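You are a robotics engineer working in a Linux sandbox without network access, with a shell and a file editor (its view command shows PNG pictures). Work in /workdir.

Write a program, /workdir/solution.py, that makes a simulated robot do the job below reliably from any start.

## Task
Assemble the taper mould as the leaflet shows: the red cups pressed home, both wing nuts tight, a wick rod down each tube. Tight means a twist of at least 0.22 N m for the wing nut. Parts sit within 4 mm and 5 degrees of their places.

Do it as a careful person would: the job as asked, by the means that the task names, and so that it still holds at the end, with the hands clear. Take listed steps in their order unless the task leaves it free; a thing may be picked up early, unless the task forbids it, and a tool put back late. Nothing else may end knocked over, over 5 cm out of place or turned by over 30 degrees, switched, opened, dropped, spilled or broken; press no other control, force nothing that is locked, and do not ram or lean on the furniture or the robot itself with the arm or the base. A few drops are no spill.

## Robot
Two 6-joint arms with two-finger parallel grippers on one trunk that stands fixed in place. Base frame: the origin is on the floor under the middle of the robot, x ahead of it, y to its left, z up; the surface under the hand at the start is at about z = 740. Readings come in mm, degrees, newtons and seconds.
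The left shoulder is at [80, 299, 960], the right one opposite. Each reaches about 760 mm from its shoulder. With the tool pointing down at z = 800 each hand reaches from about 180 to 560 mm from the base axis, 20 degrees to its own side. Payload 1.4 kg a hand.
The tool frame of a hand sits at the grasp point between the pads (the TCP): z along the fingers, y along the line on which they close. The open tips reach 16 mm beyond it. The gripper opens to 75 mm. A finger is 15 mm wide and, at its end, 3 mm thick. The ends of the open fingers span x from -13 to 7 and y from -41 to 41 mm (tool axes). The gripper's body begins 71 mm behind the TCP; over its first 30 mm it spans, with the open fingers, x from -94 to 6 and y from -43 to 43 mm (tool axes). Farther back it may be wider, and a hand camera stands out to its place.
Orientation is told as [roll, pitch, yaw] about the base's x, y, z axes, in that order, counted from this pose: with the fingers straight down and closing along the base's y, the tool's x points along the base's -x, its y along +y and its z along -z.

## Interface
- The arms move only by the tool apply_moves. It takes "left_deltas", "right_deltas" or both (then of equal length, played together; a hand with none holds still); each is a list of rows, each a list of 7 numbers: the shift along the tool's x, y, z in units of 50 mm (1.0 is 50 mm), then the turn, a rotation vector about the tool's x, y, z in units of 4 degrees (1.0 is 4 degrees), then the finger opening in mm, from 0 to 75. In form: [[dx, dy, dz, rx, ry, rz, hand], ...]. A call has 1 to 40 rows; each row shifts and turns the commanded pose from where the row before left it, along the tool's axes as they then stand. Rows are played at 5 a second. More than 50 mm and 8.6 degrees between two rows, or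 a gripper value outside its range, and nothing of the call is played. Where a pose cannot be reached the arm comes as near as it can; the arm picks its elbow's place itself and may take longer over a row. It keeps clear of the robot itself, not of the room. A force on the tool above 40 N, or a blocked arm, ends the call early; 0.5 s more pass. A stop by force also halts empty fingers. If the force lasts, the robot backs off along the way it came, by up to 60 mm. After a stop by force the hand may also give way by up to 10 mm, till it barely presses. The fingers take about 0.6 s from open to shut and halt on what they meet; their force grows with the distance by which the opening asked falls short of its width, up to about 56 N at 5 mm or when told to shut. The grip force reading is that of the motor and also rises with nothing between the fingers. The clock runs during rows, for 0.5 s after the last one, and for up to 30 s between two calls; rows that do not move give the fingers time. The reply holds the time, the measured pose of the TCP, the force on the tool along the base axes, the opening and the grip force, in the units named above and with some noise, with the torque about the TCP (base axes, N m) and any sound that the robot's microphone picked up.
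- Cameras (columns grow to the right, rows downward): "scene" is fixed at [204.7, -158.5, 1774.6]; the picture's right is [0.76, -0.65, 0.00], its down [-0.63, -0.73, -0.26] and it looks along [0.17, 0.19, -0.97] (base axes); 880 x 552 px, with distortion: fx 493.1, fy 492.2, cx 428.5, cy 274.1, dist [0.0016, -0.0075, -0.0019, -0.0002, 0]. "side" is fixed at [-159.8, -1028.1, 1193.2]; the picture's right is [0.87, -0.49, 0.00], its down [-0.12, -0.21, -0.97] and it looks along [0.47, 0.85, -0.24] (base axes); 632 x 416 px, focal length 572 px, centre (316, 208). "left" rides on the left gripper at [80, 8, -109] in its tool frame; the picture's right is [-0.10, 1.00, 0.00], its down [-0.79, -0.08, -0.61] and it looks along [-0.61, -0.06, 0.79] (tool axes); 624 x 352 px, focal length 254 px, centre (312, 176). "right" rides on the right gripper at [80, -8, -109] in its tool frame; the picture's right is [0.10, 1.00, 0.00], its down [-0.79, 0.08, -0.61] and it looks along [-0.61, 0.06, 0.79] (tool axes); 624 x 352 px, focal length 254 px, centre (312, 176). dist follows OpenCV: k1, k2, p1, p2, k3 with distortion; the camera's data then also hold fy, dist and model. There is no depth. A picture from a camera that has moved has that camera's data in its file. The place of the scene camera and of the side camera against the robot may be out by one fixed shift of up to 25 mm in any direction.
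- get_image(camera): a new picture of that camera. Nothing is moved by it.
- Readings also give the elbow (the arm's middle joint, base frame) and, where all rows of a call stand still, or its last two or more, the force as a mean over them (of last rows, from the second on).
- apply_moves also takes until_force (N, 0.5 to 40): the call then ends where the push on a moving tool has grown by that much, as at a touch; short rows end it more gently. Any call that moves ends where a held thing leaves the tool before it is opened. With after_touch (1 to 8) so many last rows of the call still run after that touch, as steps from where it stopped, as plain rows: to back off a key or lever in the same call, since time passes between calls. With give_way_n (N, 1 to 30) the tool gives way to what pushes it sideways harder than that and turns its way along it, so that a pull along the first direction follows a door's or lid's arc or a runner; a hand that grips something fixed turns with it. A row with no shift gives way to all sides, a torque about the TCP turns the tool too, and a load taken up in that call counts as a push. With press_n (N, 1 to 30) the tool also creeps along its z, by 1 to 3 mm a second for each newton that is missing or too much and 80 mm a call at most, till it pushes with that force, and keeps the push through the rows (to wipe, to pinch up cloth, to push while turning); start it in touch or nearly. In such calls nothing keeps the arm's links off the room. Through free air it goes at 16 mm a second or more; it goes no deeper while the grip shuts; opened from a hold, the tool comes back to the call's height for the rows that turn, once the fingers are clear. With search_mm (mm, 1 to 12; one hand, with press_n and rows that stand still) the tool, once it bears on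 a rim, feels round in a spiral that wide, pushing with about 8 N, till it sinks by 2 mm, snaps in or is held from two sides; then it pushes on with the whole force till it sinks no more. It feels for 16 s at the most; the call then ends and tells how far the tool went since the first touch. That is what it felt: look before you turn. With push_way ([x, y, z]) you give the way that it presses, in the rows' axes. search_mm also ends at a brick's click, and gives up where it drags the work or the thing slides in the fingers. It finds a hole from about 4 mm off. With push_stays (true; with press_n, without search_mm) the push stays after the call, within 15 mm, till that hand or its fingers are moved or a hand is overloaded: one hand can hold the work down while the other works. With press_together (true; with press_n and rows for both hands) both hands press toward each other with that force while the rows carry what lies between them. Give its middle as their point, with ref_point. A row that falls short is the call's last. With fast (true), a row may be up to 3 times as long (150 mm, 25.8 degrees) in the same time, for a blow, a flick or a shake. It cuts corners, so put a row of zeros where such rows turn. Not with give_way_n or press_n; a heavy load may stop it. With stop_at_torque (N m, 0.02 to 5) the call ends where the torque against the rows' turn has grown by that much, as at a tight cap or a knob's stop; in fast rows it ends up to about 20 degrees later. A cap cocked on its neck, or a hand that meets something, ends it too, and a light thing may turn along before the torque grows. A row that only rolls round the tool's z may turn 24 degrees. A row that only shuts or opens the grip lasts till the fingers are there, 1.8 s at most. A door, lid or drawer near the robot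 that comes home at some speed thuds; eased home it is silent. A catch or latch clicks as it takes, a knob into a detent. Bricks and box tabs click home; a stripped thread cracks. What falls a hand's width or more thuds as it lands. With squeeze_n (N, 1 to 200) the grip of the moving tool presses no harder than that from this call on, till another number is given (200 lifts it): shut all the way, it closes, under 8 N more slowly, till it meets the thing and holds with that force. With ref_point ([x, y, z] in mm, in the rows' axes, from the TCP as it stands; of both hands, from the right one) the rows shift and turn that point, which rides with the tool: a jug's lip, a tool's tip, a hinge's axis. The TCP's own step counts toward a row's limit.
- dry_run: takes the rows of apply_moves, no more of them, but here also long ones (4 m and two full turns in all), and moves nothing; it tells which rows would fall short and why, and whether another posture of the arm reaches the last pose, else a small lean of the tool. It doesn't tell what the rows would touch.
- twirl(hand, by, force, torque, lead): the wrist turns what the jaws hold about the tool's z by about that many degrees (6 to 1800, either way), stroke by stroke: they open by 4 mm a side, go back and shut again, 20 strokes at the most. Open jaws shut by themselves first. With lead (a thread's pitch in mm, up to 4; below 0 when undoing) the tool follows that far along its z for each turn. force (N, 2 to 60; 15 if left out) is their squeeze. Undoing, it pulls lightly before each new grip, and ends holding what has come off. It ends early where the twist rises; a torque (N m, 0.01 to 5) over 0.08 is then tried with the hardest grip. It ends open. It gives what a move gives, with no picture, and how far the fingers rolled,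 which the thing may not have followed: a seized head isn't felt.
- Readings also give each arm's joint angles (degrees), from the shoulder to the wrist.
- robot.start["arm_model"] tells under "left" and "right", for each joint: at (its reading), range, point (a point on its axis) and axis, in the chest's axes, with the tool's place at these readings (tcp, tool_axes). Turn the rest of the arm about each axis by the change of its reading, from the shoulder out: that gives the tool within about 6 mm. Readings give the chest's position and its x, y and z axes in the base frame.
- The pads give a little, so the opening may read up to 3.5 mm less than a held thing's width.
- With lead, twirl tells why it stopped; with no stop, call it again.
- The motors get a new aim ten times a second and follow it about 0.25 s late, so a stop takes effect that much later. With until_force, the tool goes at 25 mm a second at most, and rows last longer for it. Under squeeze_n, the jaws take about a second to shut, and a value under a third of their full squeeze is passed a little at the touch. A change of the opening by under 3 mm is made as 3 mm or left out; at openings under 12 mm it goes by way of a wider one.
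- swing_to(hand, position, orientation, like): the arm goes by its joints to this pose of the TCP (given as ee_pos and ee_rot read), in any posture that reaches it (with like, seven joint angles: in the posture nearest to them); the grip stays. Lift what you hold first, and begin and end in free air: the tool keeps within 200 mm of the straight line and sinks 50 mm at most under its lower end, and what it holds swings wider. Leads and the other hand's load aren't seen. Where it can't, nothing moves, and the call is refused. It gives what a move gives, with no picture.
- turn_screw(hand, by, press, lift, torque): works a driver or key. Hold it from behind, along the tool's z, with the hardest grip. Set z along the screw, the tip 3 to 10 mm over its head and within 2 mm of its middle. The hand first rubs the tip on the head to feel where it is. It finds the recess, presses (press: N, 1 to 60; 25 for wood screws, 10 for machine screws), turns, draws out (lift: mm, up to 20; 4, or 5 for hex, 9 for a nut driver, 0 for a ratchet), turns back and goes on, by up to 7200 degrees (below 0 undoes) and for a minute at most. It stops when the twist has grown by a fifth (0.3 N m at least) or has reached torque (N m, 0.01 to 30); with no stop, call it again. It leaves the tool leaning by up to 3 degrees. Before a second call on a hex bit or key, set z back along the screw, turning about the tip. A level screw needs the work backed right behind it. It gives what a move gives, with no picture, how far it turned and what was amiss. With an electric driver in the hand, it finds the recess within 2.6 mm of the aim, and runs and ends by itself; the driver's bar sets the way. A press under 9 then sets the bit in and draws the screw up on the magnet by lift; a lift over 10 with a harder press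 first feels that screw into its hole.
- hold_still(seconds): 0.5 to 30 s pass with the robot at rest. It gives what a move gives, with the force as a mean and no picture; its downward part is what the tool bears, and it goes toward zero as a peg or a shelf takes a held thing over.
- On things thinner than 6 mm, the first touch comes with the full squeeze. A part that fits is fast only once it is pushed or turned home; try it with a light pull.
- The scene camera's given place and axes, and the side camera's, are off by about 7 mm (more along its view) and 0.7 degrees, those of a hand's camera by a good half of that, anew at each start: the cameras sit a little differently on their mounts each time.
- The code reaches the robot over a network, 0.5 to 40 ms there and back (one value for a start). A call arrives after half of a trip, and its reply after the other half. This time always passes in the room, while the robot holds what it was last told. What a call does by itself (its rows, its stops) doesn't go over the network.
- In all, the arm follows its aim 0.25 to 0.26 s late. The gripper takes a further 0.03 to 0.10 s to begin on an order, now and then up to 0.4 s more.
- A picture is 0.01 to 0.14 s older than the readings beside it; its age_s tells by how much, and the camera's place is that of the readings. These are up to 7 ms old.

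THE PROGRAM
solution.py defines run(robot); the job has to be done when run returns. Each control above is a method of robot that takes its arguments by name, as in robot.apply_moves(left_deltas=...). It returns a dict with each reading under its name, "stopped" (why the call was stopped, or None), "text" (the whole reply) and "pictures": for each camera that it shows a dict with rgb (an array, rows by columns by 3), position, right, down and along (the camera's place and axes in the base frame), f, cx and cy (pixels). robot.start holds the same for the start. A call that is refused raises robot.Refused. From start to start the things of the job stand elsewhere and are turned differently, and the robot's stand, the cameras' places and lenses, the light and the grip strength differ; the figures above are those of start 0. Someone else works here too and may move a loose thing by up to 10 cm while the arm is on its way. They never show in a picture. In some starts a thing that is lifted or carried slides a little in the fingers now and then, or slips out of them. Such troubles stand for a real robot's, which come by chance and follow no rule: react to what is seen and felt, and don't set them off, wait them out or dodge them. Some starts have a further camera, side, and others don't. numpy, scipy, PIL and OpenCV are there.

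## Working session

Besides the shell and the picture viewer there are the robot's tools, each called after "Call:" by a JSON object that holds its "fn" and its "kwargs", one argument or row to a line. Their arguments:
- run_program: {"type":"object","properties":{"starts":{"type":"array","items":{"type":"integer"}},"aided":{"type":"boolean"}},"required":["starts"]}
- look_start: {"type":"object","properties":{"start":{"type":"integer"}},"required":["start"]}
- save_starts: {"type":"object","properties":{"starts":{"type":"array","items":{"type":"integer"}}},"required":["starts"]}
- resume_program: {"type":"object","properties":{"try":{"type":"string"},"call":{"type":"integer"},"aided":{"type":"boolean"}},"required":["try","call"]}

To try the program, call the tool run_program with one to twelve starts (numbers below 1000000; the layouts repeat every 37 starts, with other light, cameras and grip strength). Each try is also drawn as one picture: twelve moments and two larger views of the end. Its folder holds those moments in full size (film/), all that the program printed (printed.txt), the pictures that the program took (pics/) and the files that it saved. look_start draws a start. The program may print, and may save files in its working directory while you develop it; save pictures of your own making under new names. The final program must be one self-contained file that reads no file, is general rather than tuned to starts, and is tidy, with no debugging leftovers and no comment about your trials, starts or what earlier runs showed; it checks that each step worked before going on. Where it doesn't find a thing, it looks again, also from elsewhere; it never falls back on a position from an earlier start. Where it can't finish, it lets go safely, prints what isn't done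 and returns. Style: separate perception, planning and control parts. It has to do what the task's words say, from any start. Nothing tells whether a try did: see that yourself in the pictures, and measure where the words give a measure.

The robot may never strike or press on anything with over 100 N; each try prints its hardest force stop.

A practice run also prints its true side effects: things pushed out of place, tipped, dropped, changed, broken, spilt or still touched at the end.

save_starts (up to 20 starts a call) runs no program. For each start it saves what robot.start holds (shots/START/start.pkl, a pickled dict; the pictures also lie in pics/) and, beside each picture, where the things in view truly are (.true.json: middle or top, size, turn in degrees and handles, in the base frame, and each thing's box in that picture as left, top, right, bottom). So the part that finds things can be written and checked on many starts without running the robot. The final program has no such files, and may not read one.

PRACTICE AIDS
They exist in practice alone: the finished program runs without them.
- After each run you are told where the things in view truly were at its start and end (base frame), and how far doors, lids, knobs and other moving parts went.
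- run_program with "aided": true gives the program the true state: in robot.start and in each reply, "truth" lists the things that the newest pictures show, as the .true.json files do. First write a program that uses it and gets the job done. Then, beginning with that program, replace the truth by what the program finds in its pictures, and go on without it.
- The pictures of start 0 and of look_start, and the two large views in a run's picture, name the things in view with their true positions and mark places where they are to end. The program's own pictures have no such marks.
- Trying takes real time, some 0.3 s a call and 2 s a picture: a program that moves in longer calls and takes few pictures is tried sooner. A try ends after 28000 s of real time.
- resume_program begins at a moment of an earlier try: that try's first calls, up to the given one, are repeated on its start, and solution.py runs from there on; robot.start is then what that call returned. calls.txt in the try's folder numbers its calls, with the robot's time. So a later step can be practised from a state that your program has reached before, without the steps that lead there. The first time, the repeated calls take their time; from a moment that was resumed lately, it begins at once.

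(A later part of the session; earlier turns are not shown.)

```bash
cd /workdir/dev; cat src/g_workspace.py; cat src/m_arm.py
```

```text
# ======================================================================================================
# Perception: what is known of the table
# ======================================================================================================


class Interrupted(Exception):
    """A step didn't go as planned."""


class Workspace:
    """The parts that lie about or sit in the mould, kept up to date from every picture."""

    def __init__(self, board, random):
        self.random, self.platform = random, carry(invert(board), PLATFORM)
        self.parts, self.held, self.leaflet, self.views, self.mat_colours = [], None, None, [], {}
        self.lost = {kind: MAT_TOP * EZ for kind in KINDS}  # where to begin a search that is due
        self.areas = {kind: WORK_AREA for kind in KINDS}

    def loose(self, kind):
        return [part for part in self.parts if part.kind is kind and part.place is None]

    def mounted(self, kind):
        return {part.place: part for part in self.parts if part.kind is kind and part.place is not None}

    def free_places(self, kind):
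        return [place for place in range(kind.count) if place not in self.mounted(kind)]

    def missing(self, kind):
        return sum(part.kind is kind for part in self.parts + [self.held] if part) < kind.count

    def lose(self, part):
        self.lost[part.kind] = part.middle
        if part in self.parts:
            self.parts.remove(part)

    def pieces(self, but=None):
        return [piece for part in self.parts if part is not but for piece in part.pieces]

    def pieces_in_mould(self):
        return [piece for part in self.parts if part.place is not None for piece in part.pieces]

    def screens(self, but=None):
        return np.r_[FIXED_SCREENS, bounds(self.pieces(but), -1)]

    def prepare(self, view, camera):
        """Readies a view for judging colours. Tells whether that worked."""
        colour = mat_colour(view)
        view.mat_colour = self.mat_colours[camera] = self.mat_colours.get(camera) if colour is None else colour
        if view.mat_colour is not None and self.leaflet is None:
            self.leaflet = find_leaflet(view)
        view.hide((self.leaflet or []) + [self.platform], 4)
        return view.mat_colour is not None

    def disturb(self, part):
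        """Forgets the pictures so far, as a part may have moved since."""
        self.views, part.views, part.sharp = [], [], False

    def take_in(self, view):
        """Drops the parts that a new view belies, and adds those that it shows besides."""
        self.views = self.views[-15:] + [view]
        for part in [part for part in self.parts if part.place is None]:
            share, quality = evidence(view, part, self.screens(part))
            if share > 0.5 and quality < 0.5 and outline_share(view, part, self.screens(part)) > 0.36:
                quality = 0.5
            closest = all(view.scale(part.middle) > 1.2 * other.scale(part.middle) for other in part.views)
            if share > 0.6 and quality < (0.5 if closest else 0.4 if view.scale(part.middle) > 1.1 else 0.15):
                self.lose(part)
            elif share > 0.5 and quality > 0.4:
                self._add_view(part, view)
        self._find_mounted(view)
        self._consider(Part(PLATE, resting_plate()), view)
        for frame in standing_rods(view):
            self._consider(Part(ROD, frame), view)
        for kind in KINDS:
            if self._expects(kind):
                self._seek(kind, view)
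        for frame in standing_tubes(view):
            self._consider(Part(TUBE, frame), view)

    def _expects(self, kind):
        """Whether a further part of a kind may lie about. One that seems to be known may yet prove a mistake."""
        held = self.held is not None and self.held.kind is kind
        return self.missing(kind) if kind is PLATE else len(self.mounted(kind)) + held < kind.count

    def _seek(self, kind, view):
        tried = []
        for _ in range(10):
            known = self.pieces() + POSTS + [BASE, BLOCK] * (kind in (TUBE, PLATE))
            fresh = [pixel for pixel in blobs(view, kind, known, self.areas[kind])
                     if all(norm(pixel - old) > 3 for old in tried)]
            if not fresh:
                return
            tried.append(fresh[0])
            frame = search_pose(kind, [view], pos(view.camera), view.ray(fresh[0]), self.screens(), self.random)
            self._consider(Part(kind, frame), view)

    def _consider(self, part, view):
        if not self._expects(part.kind) or any(norm(other.middle - part.middle) < 20 for other in self.parts):
            return
        share, quality = evidence(view, part, self.screens())
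        if share > 0.35 and quality > 0.5:
            for other in self.views:
                share, quality = evidence(other, part, self.screens())
                if other is view or (share > 0.5 and quality > 0.4):
                    self._add_view(part, other)
            turn_top_up(part)
            self.parts.append(part)

    @staticmethod
    def _add_view(part, view):
        """Keeps the three views that tell most: close ones, and those from other sides."""
        left, part.views, part.sharp = part.views + [view], [], False
        while left and len(part.views) < 3:
            def worth(candidate):
                apart = [angle_between(pos(candidate.camera) - part.middle, pos(kept.camera) - part.middle)
                         for kept in part.views]
                return candidate.scale(part.middle) * (0.4 + min(apart + [0.6]))
            part.views.append(left.pop(int(np.argmax([worth(candidate) for candidate in left]))))

    def _shown_in_place(self, part, view):
        """How much of a mounted part a view should show, and how well its colour and its outline do show there.

        Takes note of how a nut or a rod is turned, and how high a nut stands.
        """
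        screens = self.screens(part)
        if part.kind in (NUT, ROD) and view.shows(part.middle):
            heights = np.linspace(THREAD_END, THREAD_START, 4) if part.kind is NUT else pos(part.frame)[2:]
            yaw, height = grid(np.arange(0, 180, 5) * DEG, heights)
            frames = pose(about(EZ, yaw), np.c_[0 * yaw, 0 * yaw + part.frame[1, 3], height])
            best = frames[np.argsort(-Patch(view, part.kind, part.middle, screens).scores(frames))[:8]]
            fit = fit_part(Part(part.kind, part.frame, [view]), best, spread((0.6, 0.6, 1.5), (1, 1, 5)), screens)
            height = np.clip(pos(fit.frame)[2], heights[0], heights[-1])
            part.frame = pose(about(EZ, yaw_of(fit.frame)), (0, part.frame[1, 3], height))
        return *evidence(view, part, screens), outline_share(view, part, screens)

    def confirm(self, part, view):
        """Checks in a view that a part sits in its place."""
        if view is not None:
            share, quality, outline = self._shown_in_place(part, view)
            if share > 0.3 and quality < 0.2 and outline < 0.3:
                self.lose(part)
                raise Interrupted(f"the {part.kind.name} isn't in its place")
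            part.checked = share > 0.3

    def _find_mounted(self, view):
        """Looks in their places for missing parts of the kind whose turn it is."""
        for kind in [kind for kind in ORDER if self.free_places(kind)][:1]:
            for place in self.free_places(kind):
                part = Part(kind, PLACES[kind][place], place=place, checked=True)
                if self.missing(kind) and view.shows(part.middle) and view.scale(part.middle) > 0.7:
                    if min(self._shown_in_place(part, view)) > 0.55:
                        self.parts.append(part)

    def sharpen(self, part):
        """Finds a loose part's pose as well as its views allow."""
        kind, screens, before = part.kind, self.screens(part), part.frame
        if part.sharp or not part.views:
            return
        if stands(part, ROD):
            starts, doubt = [pose(swing(axis_of(before), EZ) @ rot(before), pos(before))], spread(2, (0.2, 0.2, 10))
        else:
            starts = [before] if stands(part, TUBE) or kind is PLATE else self._likely_poses(part, screens)
            resting = kind is not NUT and unrest(kind, starts[0]) < 9 * DEG
            starts = [lowered(kind, levelled(kind, starts[0]))] if resting else starts
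            doubt = spread((3, 3, 0.3), (0.2, 0.2, 8)) if resting else spread((2, 2, 1.5), 8)
        if kind is TUBE and not stands(part, TUBE):
            starts = [fit_lying_tube(part, starts + [before], screens)]
        fit = fit_part(part, [aligned(kind, start, before) for start in starts], doubt, screens)
        part.frame, part.sharp, part.clarity = aligned(kind, fit.frame, before), True, fit.found / max(fit.sought, 30)
        if kind is CUP:
            turn_top_up(part)
        self.parts = [other for other in self.parts
                      if other is part or other not in self.loose(kind) or other.overlap(part) < 0.3]

    def _likely_poses(self, part, screens):
        """The pose that suits the colours best; for a nut, also the best one for each way that it can rest."""
        eye = pos(part.views[0].camera)
        return [search_pose(part.kind, part.views, eye, part.middle - eye, screens, self.random, rests)
                for rests in [None] + [NUT.rests[:1], NUT.rests[1:2], NUT.rests[2:]] * (part.kind is NUT)]
# ======================================================================================================
# Control: one arm
# ======================================================================================================

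JOINT_STIFFNESS = np.array([80, 80, 80, 10, 10, 10]) * 1e3
JOINT_DRAG = np.array([0.25, 0.7, 0.6, 0.45, 0.42, 0.44]) * DEG
MOST_BIAS, MOST_MISS = 1.2 * DEG, 12.0
ROWS_PER_CALL = 40
ROW_UNITS = np.repeat([50, 4 * DEG], 3)
ROW_GRAIN = np.repeat([0.1, 0.01 * DEG], 3)  # rows in whole steps of this are followed exactly
SHAKE = JOINT_DRAG * (1.6, 1, -1, 1, 1, 1)
PULSE = np.array([0.25, 0.5, 0.7, 0.85, 1, 1, 0.75, 0.5, 0.25, 0])


def check(stopped):
    if stopped:
        raise Interrupted(stopped)


def within_row_limits(start, commands):
    """The joint vectors, with further ones between those that lie too far apart for one row."""
    while True:
        starts = np.r_[start[None], commands[:-1]]
        steps = difference(forward(commands), forward(starts))
        counts = np.maximum(norm(steps[:, :3]) / 48, norm(steps[:, 3:]) / (8.4 * DEG)).astype(int) + 1
        if counts.max() == 1:
            return commands
        commands = np.concatenate([np.linspace(a, b, count + 1)[1:] for a, b, count in zip(starts, commands, counts)])


class Arm:
    """Moves one arm by its joints, keeps track of what it was last told, and learns where it truly is."""

    def __init__(self, robot, side, board, random):
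        self.robot, self.side, self.random, self.sounds = robot, side, random, ""
        self._read(robot.start)
        self.command, self.command_known = self.joints, False
        self.opening, self.bias = WIDE_OPEN, np.zeros(6)
        picture = robot.start["pictures"][side]
        seat = invert(shoulder_frame(side) @ forward(self.joints)) @ View(picture).camera
        self.model = ArmModel(invert(board) @ shoulder_frame(side), seat)

    def _read(self, reply):
        def reading(name):
            return np.array(reply[f"{self.side}_{name}"], float)

        joints = read_joints(self.side, reading("joint angles"))
        reported = invert(shoulder_frame(self.side)) @ read_pose(reading("ee_pos"), reading("ee_rot"))
        weights = 1 / np.r_[np.full(3, 0.12), np.full(3, 0.08 * DEG)]
        slopes, gap = jacobian(joints) * weights[:, None], difference(reported, forward(joints)) * weights
        self.joints = joints + np.linalg.solve(slopes.T @ slopes + np.eye(6) / (0.07 * DEG) ** 2, slopes.T @ gap)
        self.force, self.moment = reading("wrist_force"), reading("moment")
        self.width, self.grip_force, self.reply = float(reading("gripper_width")), reading("finger_force"), reply
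        self.sounds += " ".join(line for line in reply["text"].splitlines() if line.startswith("heard"))

    @property
    def play_sides(self):
        return np.tanh((self.command - self.joints) / (0.15 * DEG))

    @property
    def tool(self):
        return self.model.tool(self.joints, self.play_sides)

    def play(self, commands, opening=None, **options):
        """Plays one row for each commanded joint vector. Gives the reason if the robot stopped it early."""
        self.opening = self.opening if opening is None else float(np.clip(opening, 0, WIDE_OPEN))
        commands = within_row_limits(self.command, np.array(commands))
        for first in range(0, len(commands), ROWS_PER_CALL):
            rows, frame = [], forward(self.command)
            for goal in forward(commands[first:first + ROWS_PER_CALL]):
                step = (difference(invert(frame) @ goal, np.eye(4)) / ROW_GRAIN).round() * ROW_GRAIN
                frame = frame @ nudged(np.eye(4), step)
                rows.append([*(step / ROW_UNITS).tolist(), self.opening])
            try:
                self._read(self.robot.apply_moves(**{f"{self.side}_deltas": rows}, **options))
            except self.robot.Refused as refusal:
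                return str(refusal)
            self.command = inverse(frame)[0]
            if self.reply["stopped"]:
                self.command, self.command_known = self.joints, False
                return self.reply["stopped"]
        return None

    def rest(self, rows=1, opening=None, **options):
        return self.play([self.command] * rows, opening, **options)

    def anchor(self):
        """Tells the robot the present pose outright, so that the rows start from a known one. In free air only."""
        frame = shoulder_frame(self.side) @ forward(self.joints)
        joints = self.joints
        try:
            self._read(self.robot.swing_to(hand=self.side, position=pos(frame).tolist(),
                                           orientation=pose_angles(frame).tolist()))
        except self.robot.Refused:
            return
        self.command, self.command_known = joints, not self.reply["stopped"]

    def paced(self, path, speed):
        """Rows along a path of joint vectors, eased at both ends, at about this many mm for each row."""
        path = np.r_[self.command[None], path]
        frames = forward(path)
        steps = difference(frames[1:], frames[:-1])
        lengths = np.max([norm(steps[:, :3]), 290 * norm(steps[:, 3:]), 290 * abs(np.diff(path, axis=0)).max(1)], 0)
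        run = np.r_[0, np.cumsum(lengths + 1e-6)]
        count = int(run[-1] / speed) + 2
        pace = np.minimum(1, np.minimum(np.arange(count) + 1, count - np.arange(count)) / 2.5)
        stations = np.cumsum(pace) / pace.sum() * run[-1]
        return np.stack([np.interp(stations, run, column) for column in path.T], 1)

    def follow(self, path, speed=30.0, opening=None, **options):
        """Moves along a path of joint readings, leading each joint by what its friction holds it back."""
        path = np.r_[self.joints[None], path]
        lead, leads = self.command - self.joints - self.bias, []
        for step in np.diff(path, axis=0):
            lead = np.clip(lead + 3 * step, -JOINT_DRAG, JOINT_DRAG)
            leads.append(lead)
        return self.play(self.paced(path[1:] + self.bias + leads, speed), opening, **options)

    def shake(self, path, rocking=SHAKE):
        """Rocks the joints as they go along a path, less and less at its end, so that friction leaves them there."""
        swings = np.r_[np.full(len(path) - 1, 1.6), np.linspace(1.6, 0.6, 7), 0]
        path = np.r_[path, [path[-1]] * 7]
        return self.play(path + (swings * (-1.0) ** np.arange(len(swings))[::-1])[:, None] * rocking)

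    def creep(self, tools, point=(0, 0, 0), weight=0.0):
        """Shakes along poses near the present one. The first joint, whose play is the worst, stays where it is.

        The others make up for it at a point that rides with the tool, and bear down on it with a weight (N).
        Gives the readings that they aimed at.
        """
        joints = self.model.solve(tools)[0]
        slopes = jacobian(self.joints, point) * np.repeat([1, 40], 3)[:, None]
        lack = joints[:, 0] - self.joints[0] - self.model.values[ArmModel.PLAY][0] * self.play_sides[0]
        joints[:, 1:] += lack[:, None] * np.linalg.lstsq(slopes[:, 1:], slopes[:, 0], rcond=None)[0]
        commands = np.c_[np.full(len(joints), self.command[0]), (joints + self.bias)[:, 1:]]
        check(self.shake(commands + self.yielding(-weight * EZ, point), SHAKE * (np.arange(6) > 0)))
        return joints[-1]

    def miss(self, goal, point):
        return norm((carry(self.tool, point) - carry(goal, point)) * (1, 1, 0.5))

    def settle(self, goal, point=(0, 0, 0), tolerance=0.6, tries=4):
        """Brings a point that rides with the tool to its place at the goal pose."""
        for attempt in range(tries):
            aimed = self.model.solve(goal)[0]
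            if attempt == 0 and abs(aimed[0] - self.joints[0]) > 0.25 * DEG:
                check(self.shake((aimed + self.bias)[None]))
            else:
                aimed = self.creep(goal[None], point)
            if self.miss(goal, point) > MOST_MISS:
                raise Interrupted("something is in the hand's way")
            self.bias[1:] += (aimed - self.joints)[1:] * (0.6 if attempt == 0 else 0.4)
            self.bias = np.clip(self.bias, -MOST_BIAS, MOST_BIAS)
            if self.miss(goal, point) < tolerance:
                break

    def sink(self, goal, point=(0, 0, 0), step=2.5):
        """Creeps straight down to a pose."""
        height = max(pos(self.tool)[2] - pos(goal)[2], 0)
        heights = np.linspace(height, 0, int(height / step) + 2)[1:]
        self.creep(shifted(goal, heights[:, None] * EZ), point)

    def line(self, goal, start=None):
        """The joint readings along a straight way of the tool."""
        start = self.tool if start is None else start
        step = difference(goal, start)
        count = int(max(norm(step[:3]), 290 * norm(step[3:])) / 8) + 1
        return self.model.solve(blend(start, goal, np.arange(1, count + 1) / count))[0]

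    def yielding(self, force, point):
        """How far the command has to lead the joints for a point that rides with the tool to exert this force."""
        return force @ rot(self.model.shoulder()) @ jacobian(self.joints, point)[:3] / JOINT_STIFFNESS

    def push(self, force, point, aslant=0.0):
        """Pushes down with a point of the tool for a moment; a little outward too, where that spares the wrist.

        Gives the reason if the robot stopped the push.
        """
        shoulder = self.model.shoulder()
        lever = carry(self.tool, point) - carry(shoulder, chain(self.joints)[0][3])
        outward = unit((pos(self.tool) - pos(shoulder)) * (1, 1, 0))
        way = np.clip(lever @ outward / -lever[2], 0, aslant) * outward - EZ
        return self.play(self.command + PULSE[:, None] * self.yielding(force * way, point))

    def heard(self, sound):
        """Whether a sound came since it was last asked for."""
        came, self.sounds = sound in self.sounds, self.sounds.replace(sound, "")
        return came

    def picture(self):
        """A view of the hand's camera, with the hand itself hidden, placed by what is known of the arm."""
        picture = self.robot.get_image(camera=self.side)["pictures"][self.side]
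        view = View(picture)
        if self.width > WIDE_OPEN - 1 and len(self.model.seat_sightings) < 6:
            fit = locate_seat(picture, self.model.nominal_seat)
            if fit.share > 0.6:
                self.model.learn_seat(fit.frame, fit.information)
        view.camera = self.model.seat()
        view.hide(finger_pieces(self.width), 5)
        view.hide(HAND_BODY, 16)
        view.camera = self.model.camera(self.joints, self.play_sides)
        return view

    def locate(self, view):
        """Finds from the board where the camera of the latest view truly was. Tells whether that is known well."""
        doubt = self.model.camera_doubt(self.joints, self.play_sides)
        fit = locate_camera(view, doubt, self.random)
        view.fit = fit
        if fit.surprise > 60 or fit.found < 0.45 * fit.sought - 8:
            return False
        if fit.found < 50:
            return np.trace(doubt[:3, :3]) < 1.5 ** 2
        self.model.learn(self.joints, self.play_sides, fit.frame, fit.information)
        view.camera = fit.frame
        return True
```

```bash
cd /workdir/dev; cat src/b_shapes.py; cat harness.py; cat full.py
```

```text
# ======================================================================================================
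# Shapes: the board, the parts and the hand, as convex pieces given by their vertices
# ======================================================================================================


def cylinder(radius, low, high, centre=(0, 0), sides=32):
    ring = radius * heading(np.arange(sides) * 2 * np.pi / sides) + (*centre, 0)
    return np.r_[ring + low * EZ, ring + high * EZ]


def slab(outline, thickness):
    """A flat piece with this outline in x and z."""
    return np.array([(x, y, z) for x, z in outline for y in (-thickness / 2, thickness / 2)], float)


def mirrored(outline):
    return [(-x, z) for x, z in outline]


def faces(piece):
    """The planes round a piece; a point's height over them is negative inside."""
    return np.unique(ConvexHull(piece).equations.round(4), axis=0)


def skin(pieces, step):
    """Points that lie about a step apart just under the surface."""
    points = []
    for piece in pieces:
        low, high, planes = piece.min(0), piece.max(0), faces(piece)
        counts = np.ceil((high - low) / step)
        inner = np.stack(grid(*(a + (np.arange(n) + 0.5) * (b - a) / n for a, b, n in zip(low, high, counts))), 1)
        height = (inner @ planes[:, :3].T + planes[:, 3]).max(1)
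        points.append(inner[(height <= 0) & (height > -step)])
    return np.concatenate(points)


def wireframe(pieces, step):
    """Points along the edges of the pieces, at most a step apart."""
    points = []
    for piece in pieces:
        hull = ConvexHull(piece)
        for face, (triangle, neighbours) in enumerate(zip(hull.simplices, hull.neighbors)):
            for corner, other in enumerate(neighbours):
                if other > face and norm(hull.equations[face] - hull.equations[other]) > 1e-6:
                    a, b = piece[np.delete(triangle, corner)]
                    points.append(np.linspace(a, b, int(norm(b - a) / step) + 2))
    return np.unique(np.concatenate(points).round(2), axis=0)


def bounds(pieces, margin=0.0):
    return np.array([(piece.min(0) - margin, piece.max(0) + margin) for piece in pieces]).reshape(-1, 2, 3)


TABLE_TOP, MAT_TOP, BASE_TOP, BLOCK_TOP, POST_TOP, STUD_TOP = 740.0, 753.0, 767.0, 777.0, 845.0, 871.0
THREAD_START, THREAD_END, THREAD_PITCH = 866.0, 858.3, 1.25  # heights of a nut's hub
SOCKETS, STUDS, RACK_HOLES = (-78.0, -26.0, 26.0, 78.0), (-132.0, 132.0), (-96.0, -26.0, 44.0, 116.0)
BOARD = corners((-150, -380, TABLE_TOP), (170, 380, MAT_TOP))
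MAT = corners((-145, -375, TABLE_TOP), (165, 375, MAT_TOP - 0.8))
BASE = corners((-39.6, -149.6, MAT_TOP), (39.6, 149.6, BASE_TOP - 0.8))
BLOCK = corners((-28, -110, BASE_TOP), (28, 110, BLOCK_TOP))
RACK = corners((-114.7, -333, MAT_TOP), (129.7, -307, 798))
RESTS = [corners((94, y - 5, MAT_TOP), (160, y + 5, 767)) for y in (-102, 102)]
PEGS = [(x, 320, 8.5, 772) for x in (-95, -25, 45, 115)] + [(x, -225, 3, 762) for x in (-39, 59)]
POSTS = [cylinder(radius, BASE_TOP, top, (0, y), 12) for y in STUDS for radius, top in ((8, POST_TOP), (4, STUD_TOP))]

# Colour contrasts: weights of log R, G, B whose sum is lower on the thing than round it.
GREEN, OFF_GREEN, RED, BLUE = (2, -2, 0), (-1, 2, -1), (-1, 1, 0), (1, 0, -1)
BRASS, WOOD, DARK, BRIGHT = (-0.5, -0.5, 1), (-2, 2, 0), (0.4, 0.4, 0.4), (0, 0, -0.8)
LIT_WOOD, HOLE_IN_WOOD, MIRROR = (-0.8, 0, 0), (0.8, 0, 0), (0, 0, -1.2)


@dataclass(eq=False)
class Kind:
    """A kind of part. Its z is the axis that points up in the finished mould."""

    name: str
    count: int
    colour: tuple
    pieces: list
    rests: list  # the directions of the part that can point up when it lies on something level
    round: bool = False  # alike at any turn about z; the others are alike after half a turn
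    grain: float = 3.0  # the size of the smallest features that tell its pose
    coloured: float = 0.94  # the share of its width that shows its colour; a tube's sides mirror the table

    def __post_init__(self):
        self.vertices = np.concatenate(self.pieces)
        shown = [piece * (self.coloured, self.coloured, 1) for piece in self.pieces]
        self.skin = skin(shown, 0.7 * self.grain).astype(np.float32)
        self.wires = wireframe(self.pieces, 6).astype(np.float32)
        self.middle = self.skin.mean(0)
        self.radius = norm(self.vertices - self.middle).max()


@dataclass(eq=False)
class Part:
    kind: Kind
    frame: np.ndarray
    views: list = field(default_factory=list)  # the latest pictures that show it where it is
    place: int = None  # the number of its place, once it is in the mould
    sharp: bool = False  # whether its pose has been fitted to these views
    assurance: float = 0.0  # how sure it is which end of a cup is the open one, up to 1
    clarity: float = 0.0  # the share of its outline that the views show where it was fitted
    fast: bool = False  # whether a cup has been pressed home, or a nut tightened
    checked: bool = False  # whether it has been seen in its place since it was last handled

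    @property
    def slack(self):
        return self.place is not None and self.kind in (CUP, NUT) and not self.fast

    @property
    def middle(self):
        return carry(self.frame, self.kind.middle)

    @property
    def pieces(self):
        return [carry(self.frame, piece) for piece in self.kind.pieces]

    @property
    def tilt(self):
        return angle_between(axis_of(self.frame), EZ)

    def overlap(self, other):
        """The share of this part that lies inside another."""
        points = carry(invert(other.frame) @ self.frame, self.kind.skin)
        heights = [(points @ planes[:, :3].T + planes[:, 3]).max(1) for planes in map(faces, other.kind.pieces)]
        return (np.min(heights, 0) < 1).mean()


WING = [(7.9, -2.9), (14.9, 0.2), (18.95, 8.1), (17, 15.4), (11.7, 14.2), (7.3, 6.2)]
HUB = np.r_[cylinder(8.4, -5.3, 0, sides=20)[:20], cylinder(7.2, 0, 6.3, sides=20)[20:]]
FLAG, FLAG_TAB = [(14.9, -7), (14.9, 4.6), (9, 10.65)], [(10.6, -7), (4.9, -14.3)]
PLATE_OUTLINE = [(i * x, j * y) for x, y in ((150, 17), (145, 22)) for i in (-1, 1) for j in (-1, 1)]

CUP = Kind("cup", 4, RED, [cylinder(16, -15, 15)], [EZ, EX], round=True)
TUBE = Kind("tube", 4, BRIGHT, [cylinder(12, -41, 41)], [EZ, EX], round=True, coloured=0.65)
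PLATE = Kind("guide plate", 1, BRIGHT, [np.array([(x, y, z) for x, y in PLATE_OUTLINE for z in (-4.0, 4.0)])], [EZ],
             grain=8.0, coloured=1.0)
NUT = Kind("wing nut", 2, BRASS, [HUB, slab(WING, 3.1), slab(mirrored(WING), 3.1)],
           unit([EZ, (0, 0.875, -0.485), (0.27, 0.96, -0.09), (-0.27, 0.96, -0.09)]), grain=2.0, coloured=1.0)
ROD = Kind("wick rod", 4, BLUE, [slab(FLAG + mirrored(FLAG), 5.5), slab(FLAG_TAB + mirrored(FLAG_TAB), 5),
                                 cylinder(1.5, -103.3, -14, sides=8)], [EY], grain=2.5)
KINDS = (PLATE, CUP, ROD, NUT, TUBE)
ORDER = (CUP, TUBE, PLATE, NUT, ROD)  # as on the leaflet
PLACES = {
    CUP: [pose(position=(0, y, BASE_TOP + 15)) for y in SOCKETS],
    TUBE: [pose(position=(0, y, 826.0)) for y in SOCKETS],
    PLATE: [pose(about(EZ, np.pi / 2), (0, 0, POST_TOP + 4))],
    NUT: [pose(position=(0, y, THREAD_START)) for y in STUDS],
    ROD: [pose(position=(0, y, 874.0)) for y in SOCKETS],
}

# A finger by its levels from the tip on: z, the x of its back, its thickness. Its front is flat.
FINGER_LEVELS = ((16, -3, 2.5), (12.5, -7.5, 3), (-12, -30, 7.5), (-50, -64, 25), (-71, -88, 25))
FINGER_FRONT = 6.0
FINGER_PAD = np.array([(x, 0, z) for z, back, _ in FINGER_LEVELS[:3] for x in (back, FINGER_FRONT)])
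FINGER_OUTLINE = np.array([(6.18, 21.56, -46), (6.09, 7.54, -12.35), (5.8, 2.94, 14.57), (5.3, 0.35, 16.48),
                           (-7.43, -0.46, 12.56), (-44.06, 1.66, -28)])
HAND_BODY = [corners((-94, -43, -90), (6, 43, -68)), cylinder(32, -196, -90, (-44, 0), 10)]
WIDE_OPEN = 75.0


def finger_pieces(opening):
    return [np.array([(x, side * (opening / 2 + y), z) for z, back, thickness in levels
                      for x in (back, FINGER_FRONT) for y in (0, thickness)])
            for side in (1, -1) for levels in (FINGER_LEVELS[:3], FINGER_LEVELS[2:])]


def hand_pieces(opening):
    return finger_pieces(opening) + HAND_BODY


def camera_pieces(seat):
    housing = carry(seat, corners((-14, -14, -26), (14, 14, 1)))
    return [housing, np.r_[corners((-20, -7, -124), (-18, 7, -108)), carry(seat, corners((-7, 0, -26), (7, 8, -12)))]]


PLATFORM = corners((-250, -420, 810), (160, 420, 893))


def link_pieces(shoulder, points):
    """Rough boxes round the arm's links, from the points of its joints."""
    cube, joints = corners((-38, -38, -38), (38, 38, 38)), carry(shoulder, points)
    return [np.r_[cube + a, cube + b] for a, b in zip(joints[1:4], joints[2:5])] + [1.6 * cube + joints[4]]
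"""dev harness: logging, checkpoints, truth comparison"""
import gzip,sys,pickle,time,os,traceback,functools
sys.path.insert(0,'/workdir/dev')
import importlib.util,shutil
if not os.path.exists('mould.py') and os.getcwd()!='/workdir': shutil.copy('/workdir/dev/mould.py','mould_used.py')
import mould
from mould import *
cv2.setNumThreads(1)
np.set_printoptions(precision=1,suppress=True,linewidth=220)
NAME={'cup':CUP,'tube':TUBE,'nut':NUT,'rod':ROD,'plate':PLATE}
KN={k.name:k for k in KINDS}
Kind.__reduce__=lambda self:(kind_named,(self.name,))
def kind_named(n): return KN[n]
class St: calls=0; t=0; truth=[]; base=None; log=None; rec=[]; nv=0; job=None
def log(*a):
    if St.log is None: St.log=open('log.txt','w')
    print(f'{St.calls:4d} {St.t:4.0f}',*a,file=St.log,flush=True)
class Spy:
    def __init__(s,r): s.r=r; s.start=r.start; s.Refused=r.Refused; s.note(r.start)
    def note(s,rep):
        St.t=rep.get('t',St.t) or St.t
        T=rep.get('truth')
        if T is not None and St.base is not None:
            T=T['things'] if isinstance(T,dict) else T
            St.truth=[(next((k for n,k in NAME.items() if n in t['name']),None),np.array(t['centre'])-St.base,t['yaw'],t['tilt']) for t in T]
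    def __getattr__(s,n):
        if n=='r': raise AttributeError
        f=getattr(s.r,n)
        def g(**k):
            rep=f(**k); St.calls+=1; s.note(rep)
            snd=[l for l in rep['text'].split('\n') if l.startswith('heard')]
            if snd or rep.get('stopped'): log('   !!',rep.get('stopped') or '',*snd)
            return rep
        return g
    def __reduce__(s): return (int,(0,))
def centre(kind,frame): V=kind.vertices; return carry(frame,(V.min(0)+V.max(0))/2)
def vs_truth(kind,frame):
    c=centre(kind,frame); L=[t for t in St.truth if t[0] is kind]
    s=f'{kind.name.split()[-1]} {c} tilt {angle_between(axis_of(frame),EZ)/DEG:.0f}'
    if L:
        t=min(L,key=lambda t:norm(t[1]-c))
        if norm(t[1]-c)<40: s+=f' err {c-t[1]} ttilt {t[3]} tyaw {t[2]:.0f}'
    return s
def state(a):
    return f'tcp {pos(a.tool)} sl {slant(a.tool)/DEG:.0f} F {a.force} M {(a.moment*100).round().astype(int)} w {a.width} g {a.grip_force:.0f}'
def safe(f,*a,**k):
    try: f(*a,**k)
    except Exception as e: log('LOGERR',repr(e))
def wrap(cls,name,after=None,before=None):
    if not hasattr(cls,name): return
    f=getattr(cls,name)
    @functools.wraps(f)
    def g(self,*a,**k):
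        if before: safe(before,self,*a,**k)
        t0=time.process_time(); r=f(self,*a,**k); St.cpu=time.process_time()-t0
        if after: safe(after,self,r,*a,**k)
        return r
    setattr(cls,name,g)
def held(h): return ' held '+vs_truth(h.part.kind,h.arm.tool@invert(h.grip)) if h.part else ''
def after_observe(h,v,*a,**k):
    if v is None: log('  LOOK FAILED'); return
    f=getattr(v,'fit',None); s=f'  look{St.nv} {h.arm.side[0]} '+(f'{f.found}/{f.sought} s{f.surprise:.0f} m{pos(v.camera@invert(h.arm.model.seat()))-pos(h.arm.tool)}' if f else '')+f' cpu{St.cpu:.1f}'
    if h.part and hasattr(v,'held'): s+=f' hf {v.held.found}/{v.held.sought} s{v.held.surprise:.0f} d{difference(v.held.frame,invert(h.grip))/[1,1,1,DEG,DEG,DEG]}'+held(h)
    log(s+' n='+''.join(str(len(h.workspace.loose(k))) for k in(CUP,TUBE,PLATE,NUT,ROD)))
    os.makedirs('views',exist_ok=True)
    w=copy.copy(v); w.likenesses={}; w.rgb=cv2.imencode('.png',v.rgb)[1]; w.free=cv2.imencode('.png',v.free)[1]
    w.side,w.width,w.seat,w.tool,w.truth=h.arm.side,h.arm.width,h.arm.model.seat(),h.arm.tool,St.truth
    w.hold=(h.part.kind,h.grip) if h.part else None; w.parts=[(p.kind,p.frame,p.place) for p in h.workspace.parts]
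    pickle.dump(w,open(f'views/{St.nv:03d}.pkl','wb')); St.nv+=1
def load_view(path):
    w=pickle.load(open(path,'rb')); w.rgb=cv2.imdecode(w.rgb,1); w.free=cv2.imdecode(w.free,0); return w
def after_play(a,r,*x,**k): St.rec.append((St.calls,St.t,a.side,a.command,a.joints,a.bias,a.force,a.moment,a.width,a.tool))
def checkpoint(job,*a,**k):
    if not St.ck: return
    os.makedirs('ck',exist_ok=True)
    for h in job.hands.values(): h.arm.reply={k:v for k,v in h.arm.reply.items() if k!='pictures'}
    with gzip.open(f'ck/{St.calls}.pkl','wb',compresslevel=1) as f: f.write(pickle.dumps((job,St.calls,St.base)))
    log('checkpoint',St.calls)
St.ck=True
View.__getstate__=lambda v:{**v.__dict__,'likenesses':{}}
def load_ck(path):
    b=open(path,'rb').read(); job,c,base=pickle.loads(gzip.decompress(b) if b[:2]==b'\x1f\x8b' else b); W=job.workspace
    if not hasattr(job.planner,'used_rests'):
        job.planner.used_rests=[]
        for h in job.hands.values(): h.place=None; h.failures=0; h.arm.sounds=''
        for p in W.parts: p.fast=p.__dict__.get('tight',False) or (p.kind is CUP and p.place is not None)
    if not hasattr(W,'lost'): W.lost={}; W.held=next((h.part for h in job.hands.values() if h.part),None); job.unsurveyed=[]
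    return job,c,base
def go(job,begin=False,kinds=ORDER):
    try:
        if begin: job.begin()
        done=all(job.mount(k) for k in kinds); job.end(); log('DONE' if done else 'NOT DONE'); print('done',done)
    except Exception as e:
        log(traceback.format_exc()); print(repr(e))
    inventory(job); finish()
def resume(robot,path):
    job,St.calls,St.base=load_ck(path); job.robot=Spy(robot)
    for h in job.hands.values(): h.arm.robot=job.robot
    return job
def finish(): pickle.dump(St.rec,open('rec.pkl','wb')); log('cpu',round(time.process_time()))
def install():
    wrap(Hand,'observe',after_observe); wrap(Arm,'play',after_play)
    wrap(Arm,'settle',lambda a,r,g,p=(0,0,0),**k:log('  settled',carry(a.tool,p)-carry(g,p),state(a)))
    wrap(Arm,'sink',lambda a,r,g,p=(0,0,0),*x,**k:log('  sunk',carry(a.tool,p)-carry(g,p),state(a)))
    wrap(Hand,'grasp',lambda h,r,p:log(' took',state(h.arm)),lambda h,p:log('TAKE',p.side,vs_truth(p.part.kind,p.part.frame),f'cost {p.cost:.1f} slant {slant(p.tool)/DEG:.0f} open {p.opening:.0f}'))
    wrap(Planner,'revised',lambda P,r,p:log('  revised',vs_truth(p.part.kind,p.part.frame)))
    wrap(Planner,'plan_taking',lambda P,r,*a,**k:log(f'planned cpu{St.cpu:.1f} {r.cost:.1f}'))
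    wrap(Planner,'plan_putting',lambda P,r,s,p,g,*a:log(f' PUT {r.place} cost {r.cost:.1f} cpu{St.cpu:.1f}',*( (pos(r.goal),f'slant {slant(r.goal@g)/DEG:.0f}') if r.goal is not None else ())))
    wrap(Hand,'press_home',lambda h,r,*a,**k:log('  pressed',state(h.arm)))
    wrap(Hand,'stir',lambda h,r,g,rad:log('  stirred',rad,f'{h.height_over(g):.1f}',state(h.arm)))
    wrap(Job,'inspect',lambda j,r,p,*a,**k:log(' inspected',p))
    wrap(Workspace,'_shown_in_place',lambda W,r,p,v:log(f'  confirm {p.kind.name} yaw {yaw_of(p.frame)/DEG:.0f} ev '+' '.join('%.2f'%x for x in r),vs_truth(p.kind,p.frame)) if p in W.parts or min(r)>.4 else None)
    wrap(Arm,'push',lambda a,r,f,*x,**k:log('  pushed',f,state(a)))
    def conf(W,r,p,v):
        if hasattr(p,'check'):
            (sh,q),f=p.check; log(f'  confirm {p.kind.name} yaw {yaw_of(f.frame)/DEG:.0f} ev {sh:.2f} {q:.2f} fit {f.found}/{f.sought} d{difference(f.frame,p.frame)/[1,1,1,DEG,DEG,DEG]}',vs_truth(p.kind,p.frame))
    wrap(Workspace,'lose',None,lambda W,p:log('  LOSE',vs_truth(p.kind,p.frame)))
    wrap(Job,'search',lambda j,r,k:log(' searched',k.name,'missing',j.workspace.missing(k)),lambda j,k:log('SEARCH',k.name))
    wrap(Planner,'plan_turning',lambda P,r,n:log(f'TURN {r.side} lean {r.lean/DEG:.0f} cost {r.cost:.1f}'))
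    wrap(NutTurner,'stroke',lambda t,r,s:log('  stroke',r,f'roll {t.roll/DEG:.0f} yaw {yaw_of(t.nut.frame)/DEG:.0f}',vs_truth(NUT,t.nut.frame),f'tcpz {pos(t.arm.tool)[2]:.1f}'))
    wrap(NutTurner,'wrench',lambda t,r:log('  wrenched',r,state(t.arm)),lambda t:log('  wrench',state(t.arm)))
    wrap(Job,'step',lambda j,r,k:checkpoint(j)); wrap(Job,'recover',lambda j,r:checkpoint(j))
    mould.print=lambda *a:log('INTERR' if 'again' in str(a[0]) else 'SAYS',*a)
    wrap(Hand,'let_go',lambda h,r,*a,**k:log('  let go',vs_truth(r.kind,r.frame),state(h.arm)))
def spy(robot):
    T=robot.start.get('truth')
    if T is not None:
        T=T['things'] if isinstance(T,dict) else T
        c=[t for t in T if t['name']=='guide plate'][0]['centre']; St.base=np.array([c[0]-127,c[1],0.])
    return Spy(robot)
def inventory(job):
    for p in job.workspace.parts: log('   *',p.place,vs_truth(p.kind,p.frame))
import sys
sys.path.insert(0,'/workdir/dev')
from harness import *
install()
def run(robot):
    robot=spy(robot)
    go(Job(robot,look_for_board(robot)),True)
```

```bash
cd /workdir; cat dev/src/h_clearance.py
```

```text
# ======================================================================================================
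# Planning: reach, clearance and routes
# ======================================================================================================

TABLE = corners((-260, -900, 700), (700, 900, TABLE_TOP))
FLOORS = [TABLE, BOARD, BASE, BLOCK + 3 * EZ] + RESTS  # the fingers go down with a cup as it is pressed home
FIXTURES = [RACK] + POSTS + [cylinder(radius, MAT_TOP, top, (x, y), 8) for x, y, radius, top in PEGS]
LEAST_GAP, SAFE_GAP, GOOD_GAP, TRAVEL_GAP = 0.5, 3.0, 9.0, 14.0
LEAST_BEND, SAFE_BEND = 10 * DEG, 22 * DEG
LAST_RESORT = 30.0  # the cost of going below a safe gap or a safe bend of the elbow
FINGERTIP_BALL = 5.0  # only the balls of the fingertips are smaller than this


class Obstacles:
    """Convex pieces to keep clear of. The fingertips may come closer to the floors than to the others."""

    def __init__(self, pieces, floors=FLOORS):
        self.pieces = [(piece.min(0), piece.max(0), faces(piece).astype(np.float32), is_floor)
                       for group, is_floor in ((pieces, False), (floors, True)) for piece in group]

    def gaps(self, balls, at_work=False):
        """The least gap, up to a little over the one for travel, for each set of balls (x, y, z, radius)."""
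        flat, far = balls.reshape(-1, 4).astype(np.float32), TRAVEL_GAP + 1
        gaps = np.full(len(flat), far, np.float32)
        lows, highs = (np.ascontiguousarray(flat[:, :3].T + sign * (flat[:, 3] + far)) for sign in (-1, 1))
        low_most, high_most = lows.min(1, initial=np.inf), highs.max(1, initial=-np.inf)
        for low, high, planes, is_floor in self.pieces:
            if (low < high_most).all() and (high > low_most).all():
                near = np.flatnonzero((lows[2] < high[2]) & (lows[1] < high[1]) & (highs[1] > low[1]))
                near = near[(lows[0, near] < high[0]) & (highs[0, near] > low[0])]
                heights = (planes[:, :3] @ flat[near, :3].T + planes[:, 3:]).max(0) - flat[near, 3]
                if is_floor and at_work:
                    heights = np.where(flat[near, 3] < FINGERTIP_BALL, 5 + 4 * heights, heights)
                gaps[near] = np.minimum(gaps[near], heights)
        return gaps.reshape(balls.shape[:-1]).min(-1)


def hand_balls():
    """Balls that fill the shut hand, and for each the side to which it moves as the hand opens."""
    levels, balls = np.array(FINGER_LEVELS[::-1]), []
    for z in (14.7, 10, 4, -3, -11, -21, -33, -47, -62):
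        back, radius = np.interp(z, levels[:, 0], levels[:, 1]), np.interp(z, levels[:, 0], levels[:, 2]) / 2
        for x in np.linspace(back + radius, FINGER_FRONT - radius, int((FINGER_FRONT - back) / (2 * radius + 4)) + 2):
            balls += [(x, side * radius, z, radius + 0.02 * (14.7 - z), side) for side in (1, -1)]
    balls += [(x, y, -84, 19, 0) for x in (-80, -56, -32, -8) for y in (-29, 0, 29)]
    balls += [(-44, 0, z, 36, 0) for z in (-115, -145)] + [(x, 0, -117, 12, 0) for x in (5, 25, 45, 65)]
    return np.array(balls + [(87, y, -119, 24, 0) for y in (-6, 6)])


HAND_BALLS = hand_balls()


def arm_balls(model, joints, opening, load=np.zeros((0, 3))):
    """Balls that fill the hand, the wrist and the forearm at these joint readings, with a load's points."""
    points, axes, tool = chain(joints + model.joint_errors(joints, 0.0))
    hand = HAND_BALLS[:, :3] + np.asarray(opening)[..., None, None] / 2 * HAND_BALLS[:, 4:] * EY
    elbow, pitch, lean = points[..., 2, :], points[..., 3, :], points[..., 4, :]
    links = [lean, lean + 60 * axes[..., 4, :], pitch, 0.75 * pitch + 0.25 * elbow, 0.5 * pitch + 0.5 * elbow]
    centres = np.concatenate([carry(tool, hand), np.stack(links, -2), carry(tool, load)], -2)
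    radii = np.r_[HAND_BALLS[:, 3], 40, 40, 42, 36, 36, np.zeros(len(load))]
    return np.concatenate([carry(model.shoulder(), centres), radii[:, None] + 0 * centres[..., :1]], -1)


def strain(model, joints):
    """A cost for postures near the ends of the arm's reach; infinite beyond them."""
    both = np.stack([joints, joints + model.joint_errors(joints, 0.0)])
    margin = np.minimum(both - JOINT_LOW, JOINT_HIGH - both).min((0, -1))
    margin, bend = np.minimum(margin - 3 * DEG, 70 * DEG - abs(joints[..., 4])), joints[..., 2] + np.pi / 2
    costs = np.maximum(1 - np.minimum(margin, bend - SAFE_BEND) / (12 * DEG), 0) ** 2 + LAST_RESORT * (bend < SAFE_BEND)
    return np.where((margin > 0) & (bend > LEAST_BEND), costs, np.inf)


def crowding(gaps):
    costs = 2 * np.maximum((GOOD_GAP - gaps) / (GOOD_GAP - SAFE_GAP), 0) ** 2 + LAST_RESORT * (gaps < SAFE_GAP)
    return np.where(gaps > LEAST_GAP, costs, np.inf)


def slant(tools):
    return angle_between(axis_of(tools), -EZ)


def raised(joints, heights):
    """The joints with the hand so much higher, or as near to that as the arm gets."""
    tools = shifted(forward(joints), heights[..., None] * EZ)
    for _ in range(3):
        lifted, stretch = inverse(tools)
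        lack = np.maximum((UPPER_ARM + FOREARM) * (1 - np.cos(SAFE_BEND / 2)) - stretch, 0)
        tools = shifted(tools, -1.1 * lack[..., None] * heading(lifted[..., 0]))
    lifted = np.clip(inverse(tools)[0], JOINT_LOW + 2 * DEG, JOINT_HIGH - 2 * DEG)
    lifted[..., 4:] = joints[..., 4:]
    return lifted


def upper_hull(heights):
    """The lowest arch that passes over all these evenly spaced heights."""
    first, last, between = np.ix_(*[np.arange(len(heights))] * 3)
    chords = heights[first] + (heights[last] - heights[first]) * (between - first) / np.maximum(last - first, 1)
    return np.where((first <= between) & (between <= last), chords, 0).max((0, 1))


def route(model, start, goal, opening, load, obstacles):
    """Joint readings that lead from one posture to another in an arch over everything."""
    count = int(np.clip(abs(goal - start).max() / (2.5 * DEG), 3, 48))
    direct, heights = np.linspace(start, goal, count), np.arange(0, 260, 12.0)
    postures = raised(direct[:, None] + 0 * heights[:, None], heights + 0 * direct[:, :1])
    gaps = obstacles.gaps(arm_balls(model, postures, opening, load))
    tight = gaps < np.minimum(TRAVEL_GAP, gaps.max(1, keepdims=True))
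    needed = np.minimum((tight * (heights + heights[1])).max(1), heights[-1])
    arch = upper_hull(np.maximum(needed, np.maximum(np.r_[needed[1:], 0], np.r_[0, needed[:-1]])))
    climb, sink = np.arange(0, arch[0], 10), np.arange(0, arch[-1], 10)[::-1]
    return raised(direct[np.r_[0 * climb, np.arange(count), 0 * sink - 1].astype(int)], np.r_[climb, arch, sink])[1:]
```

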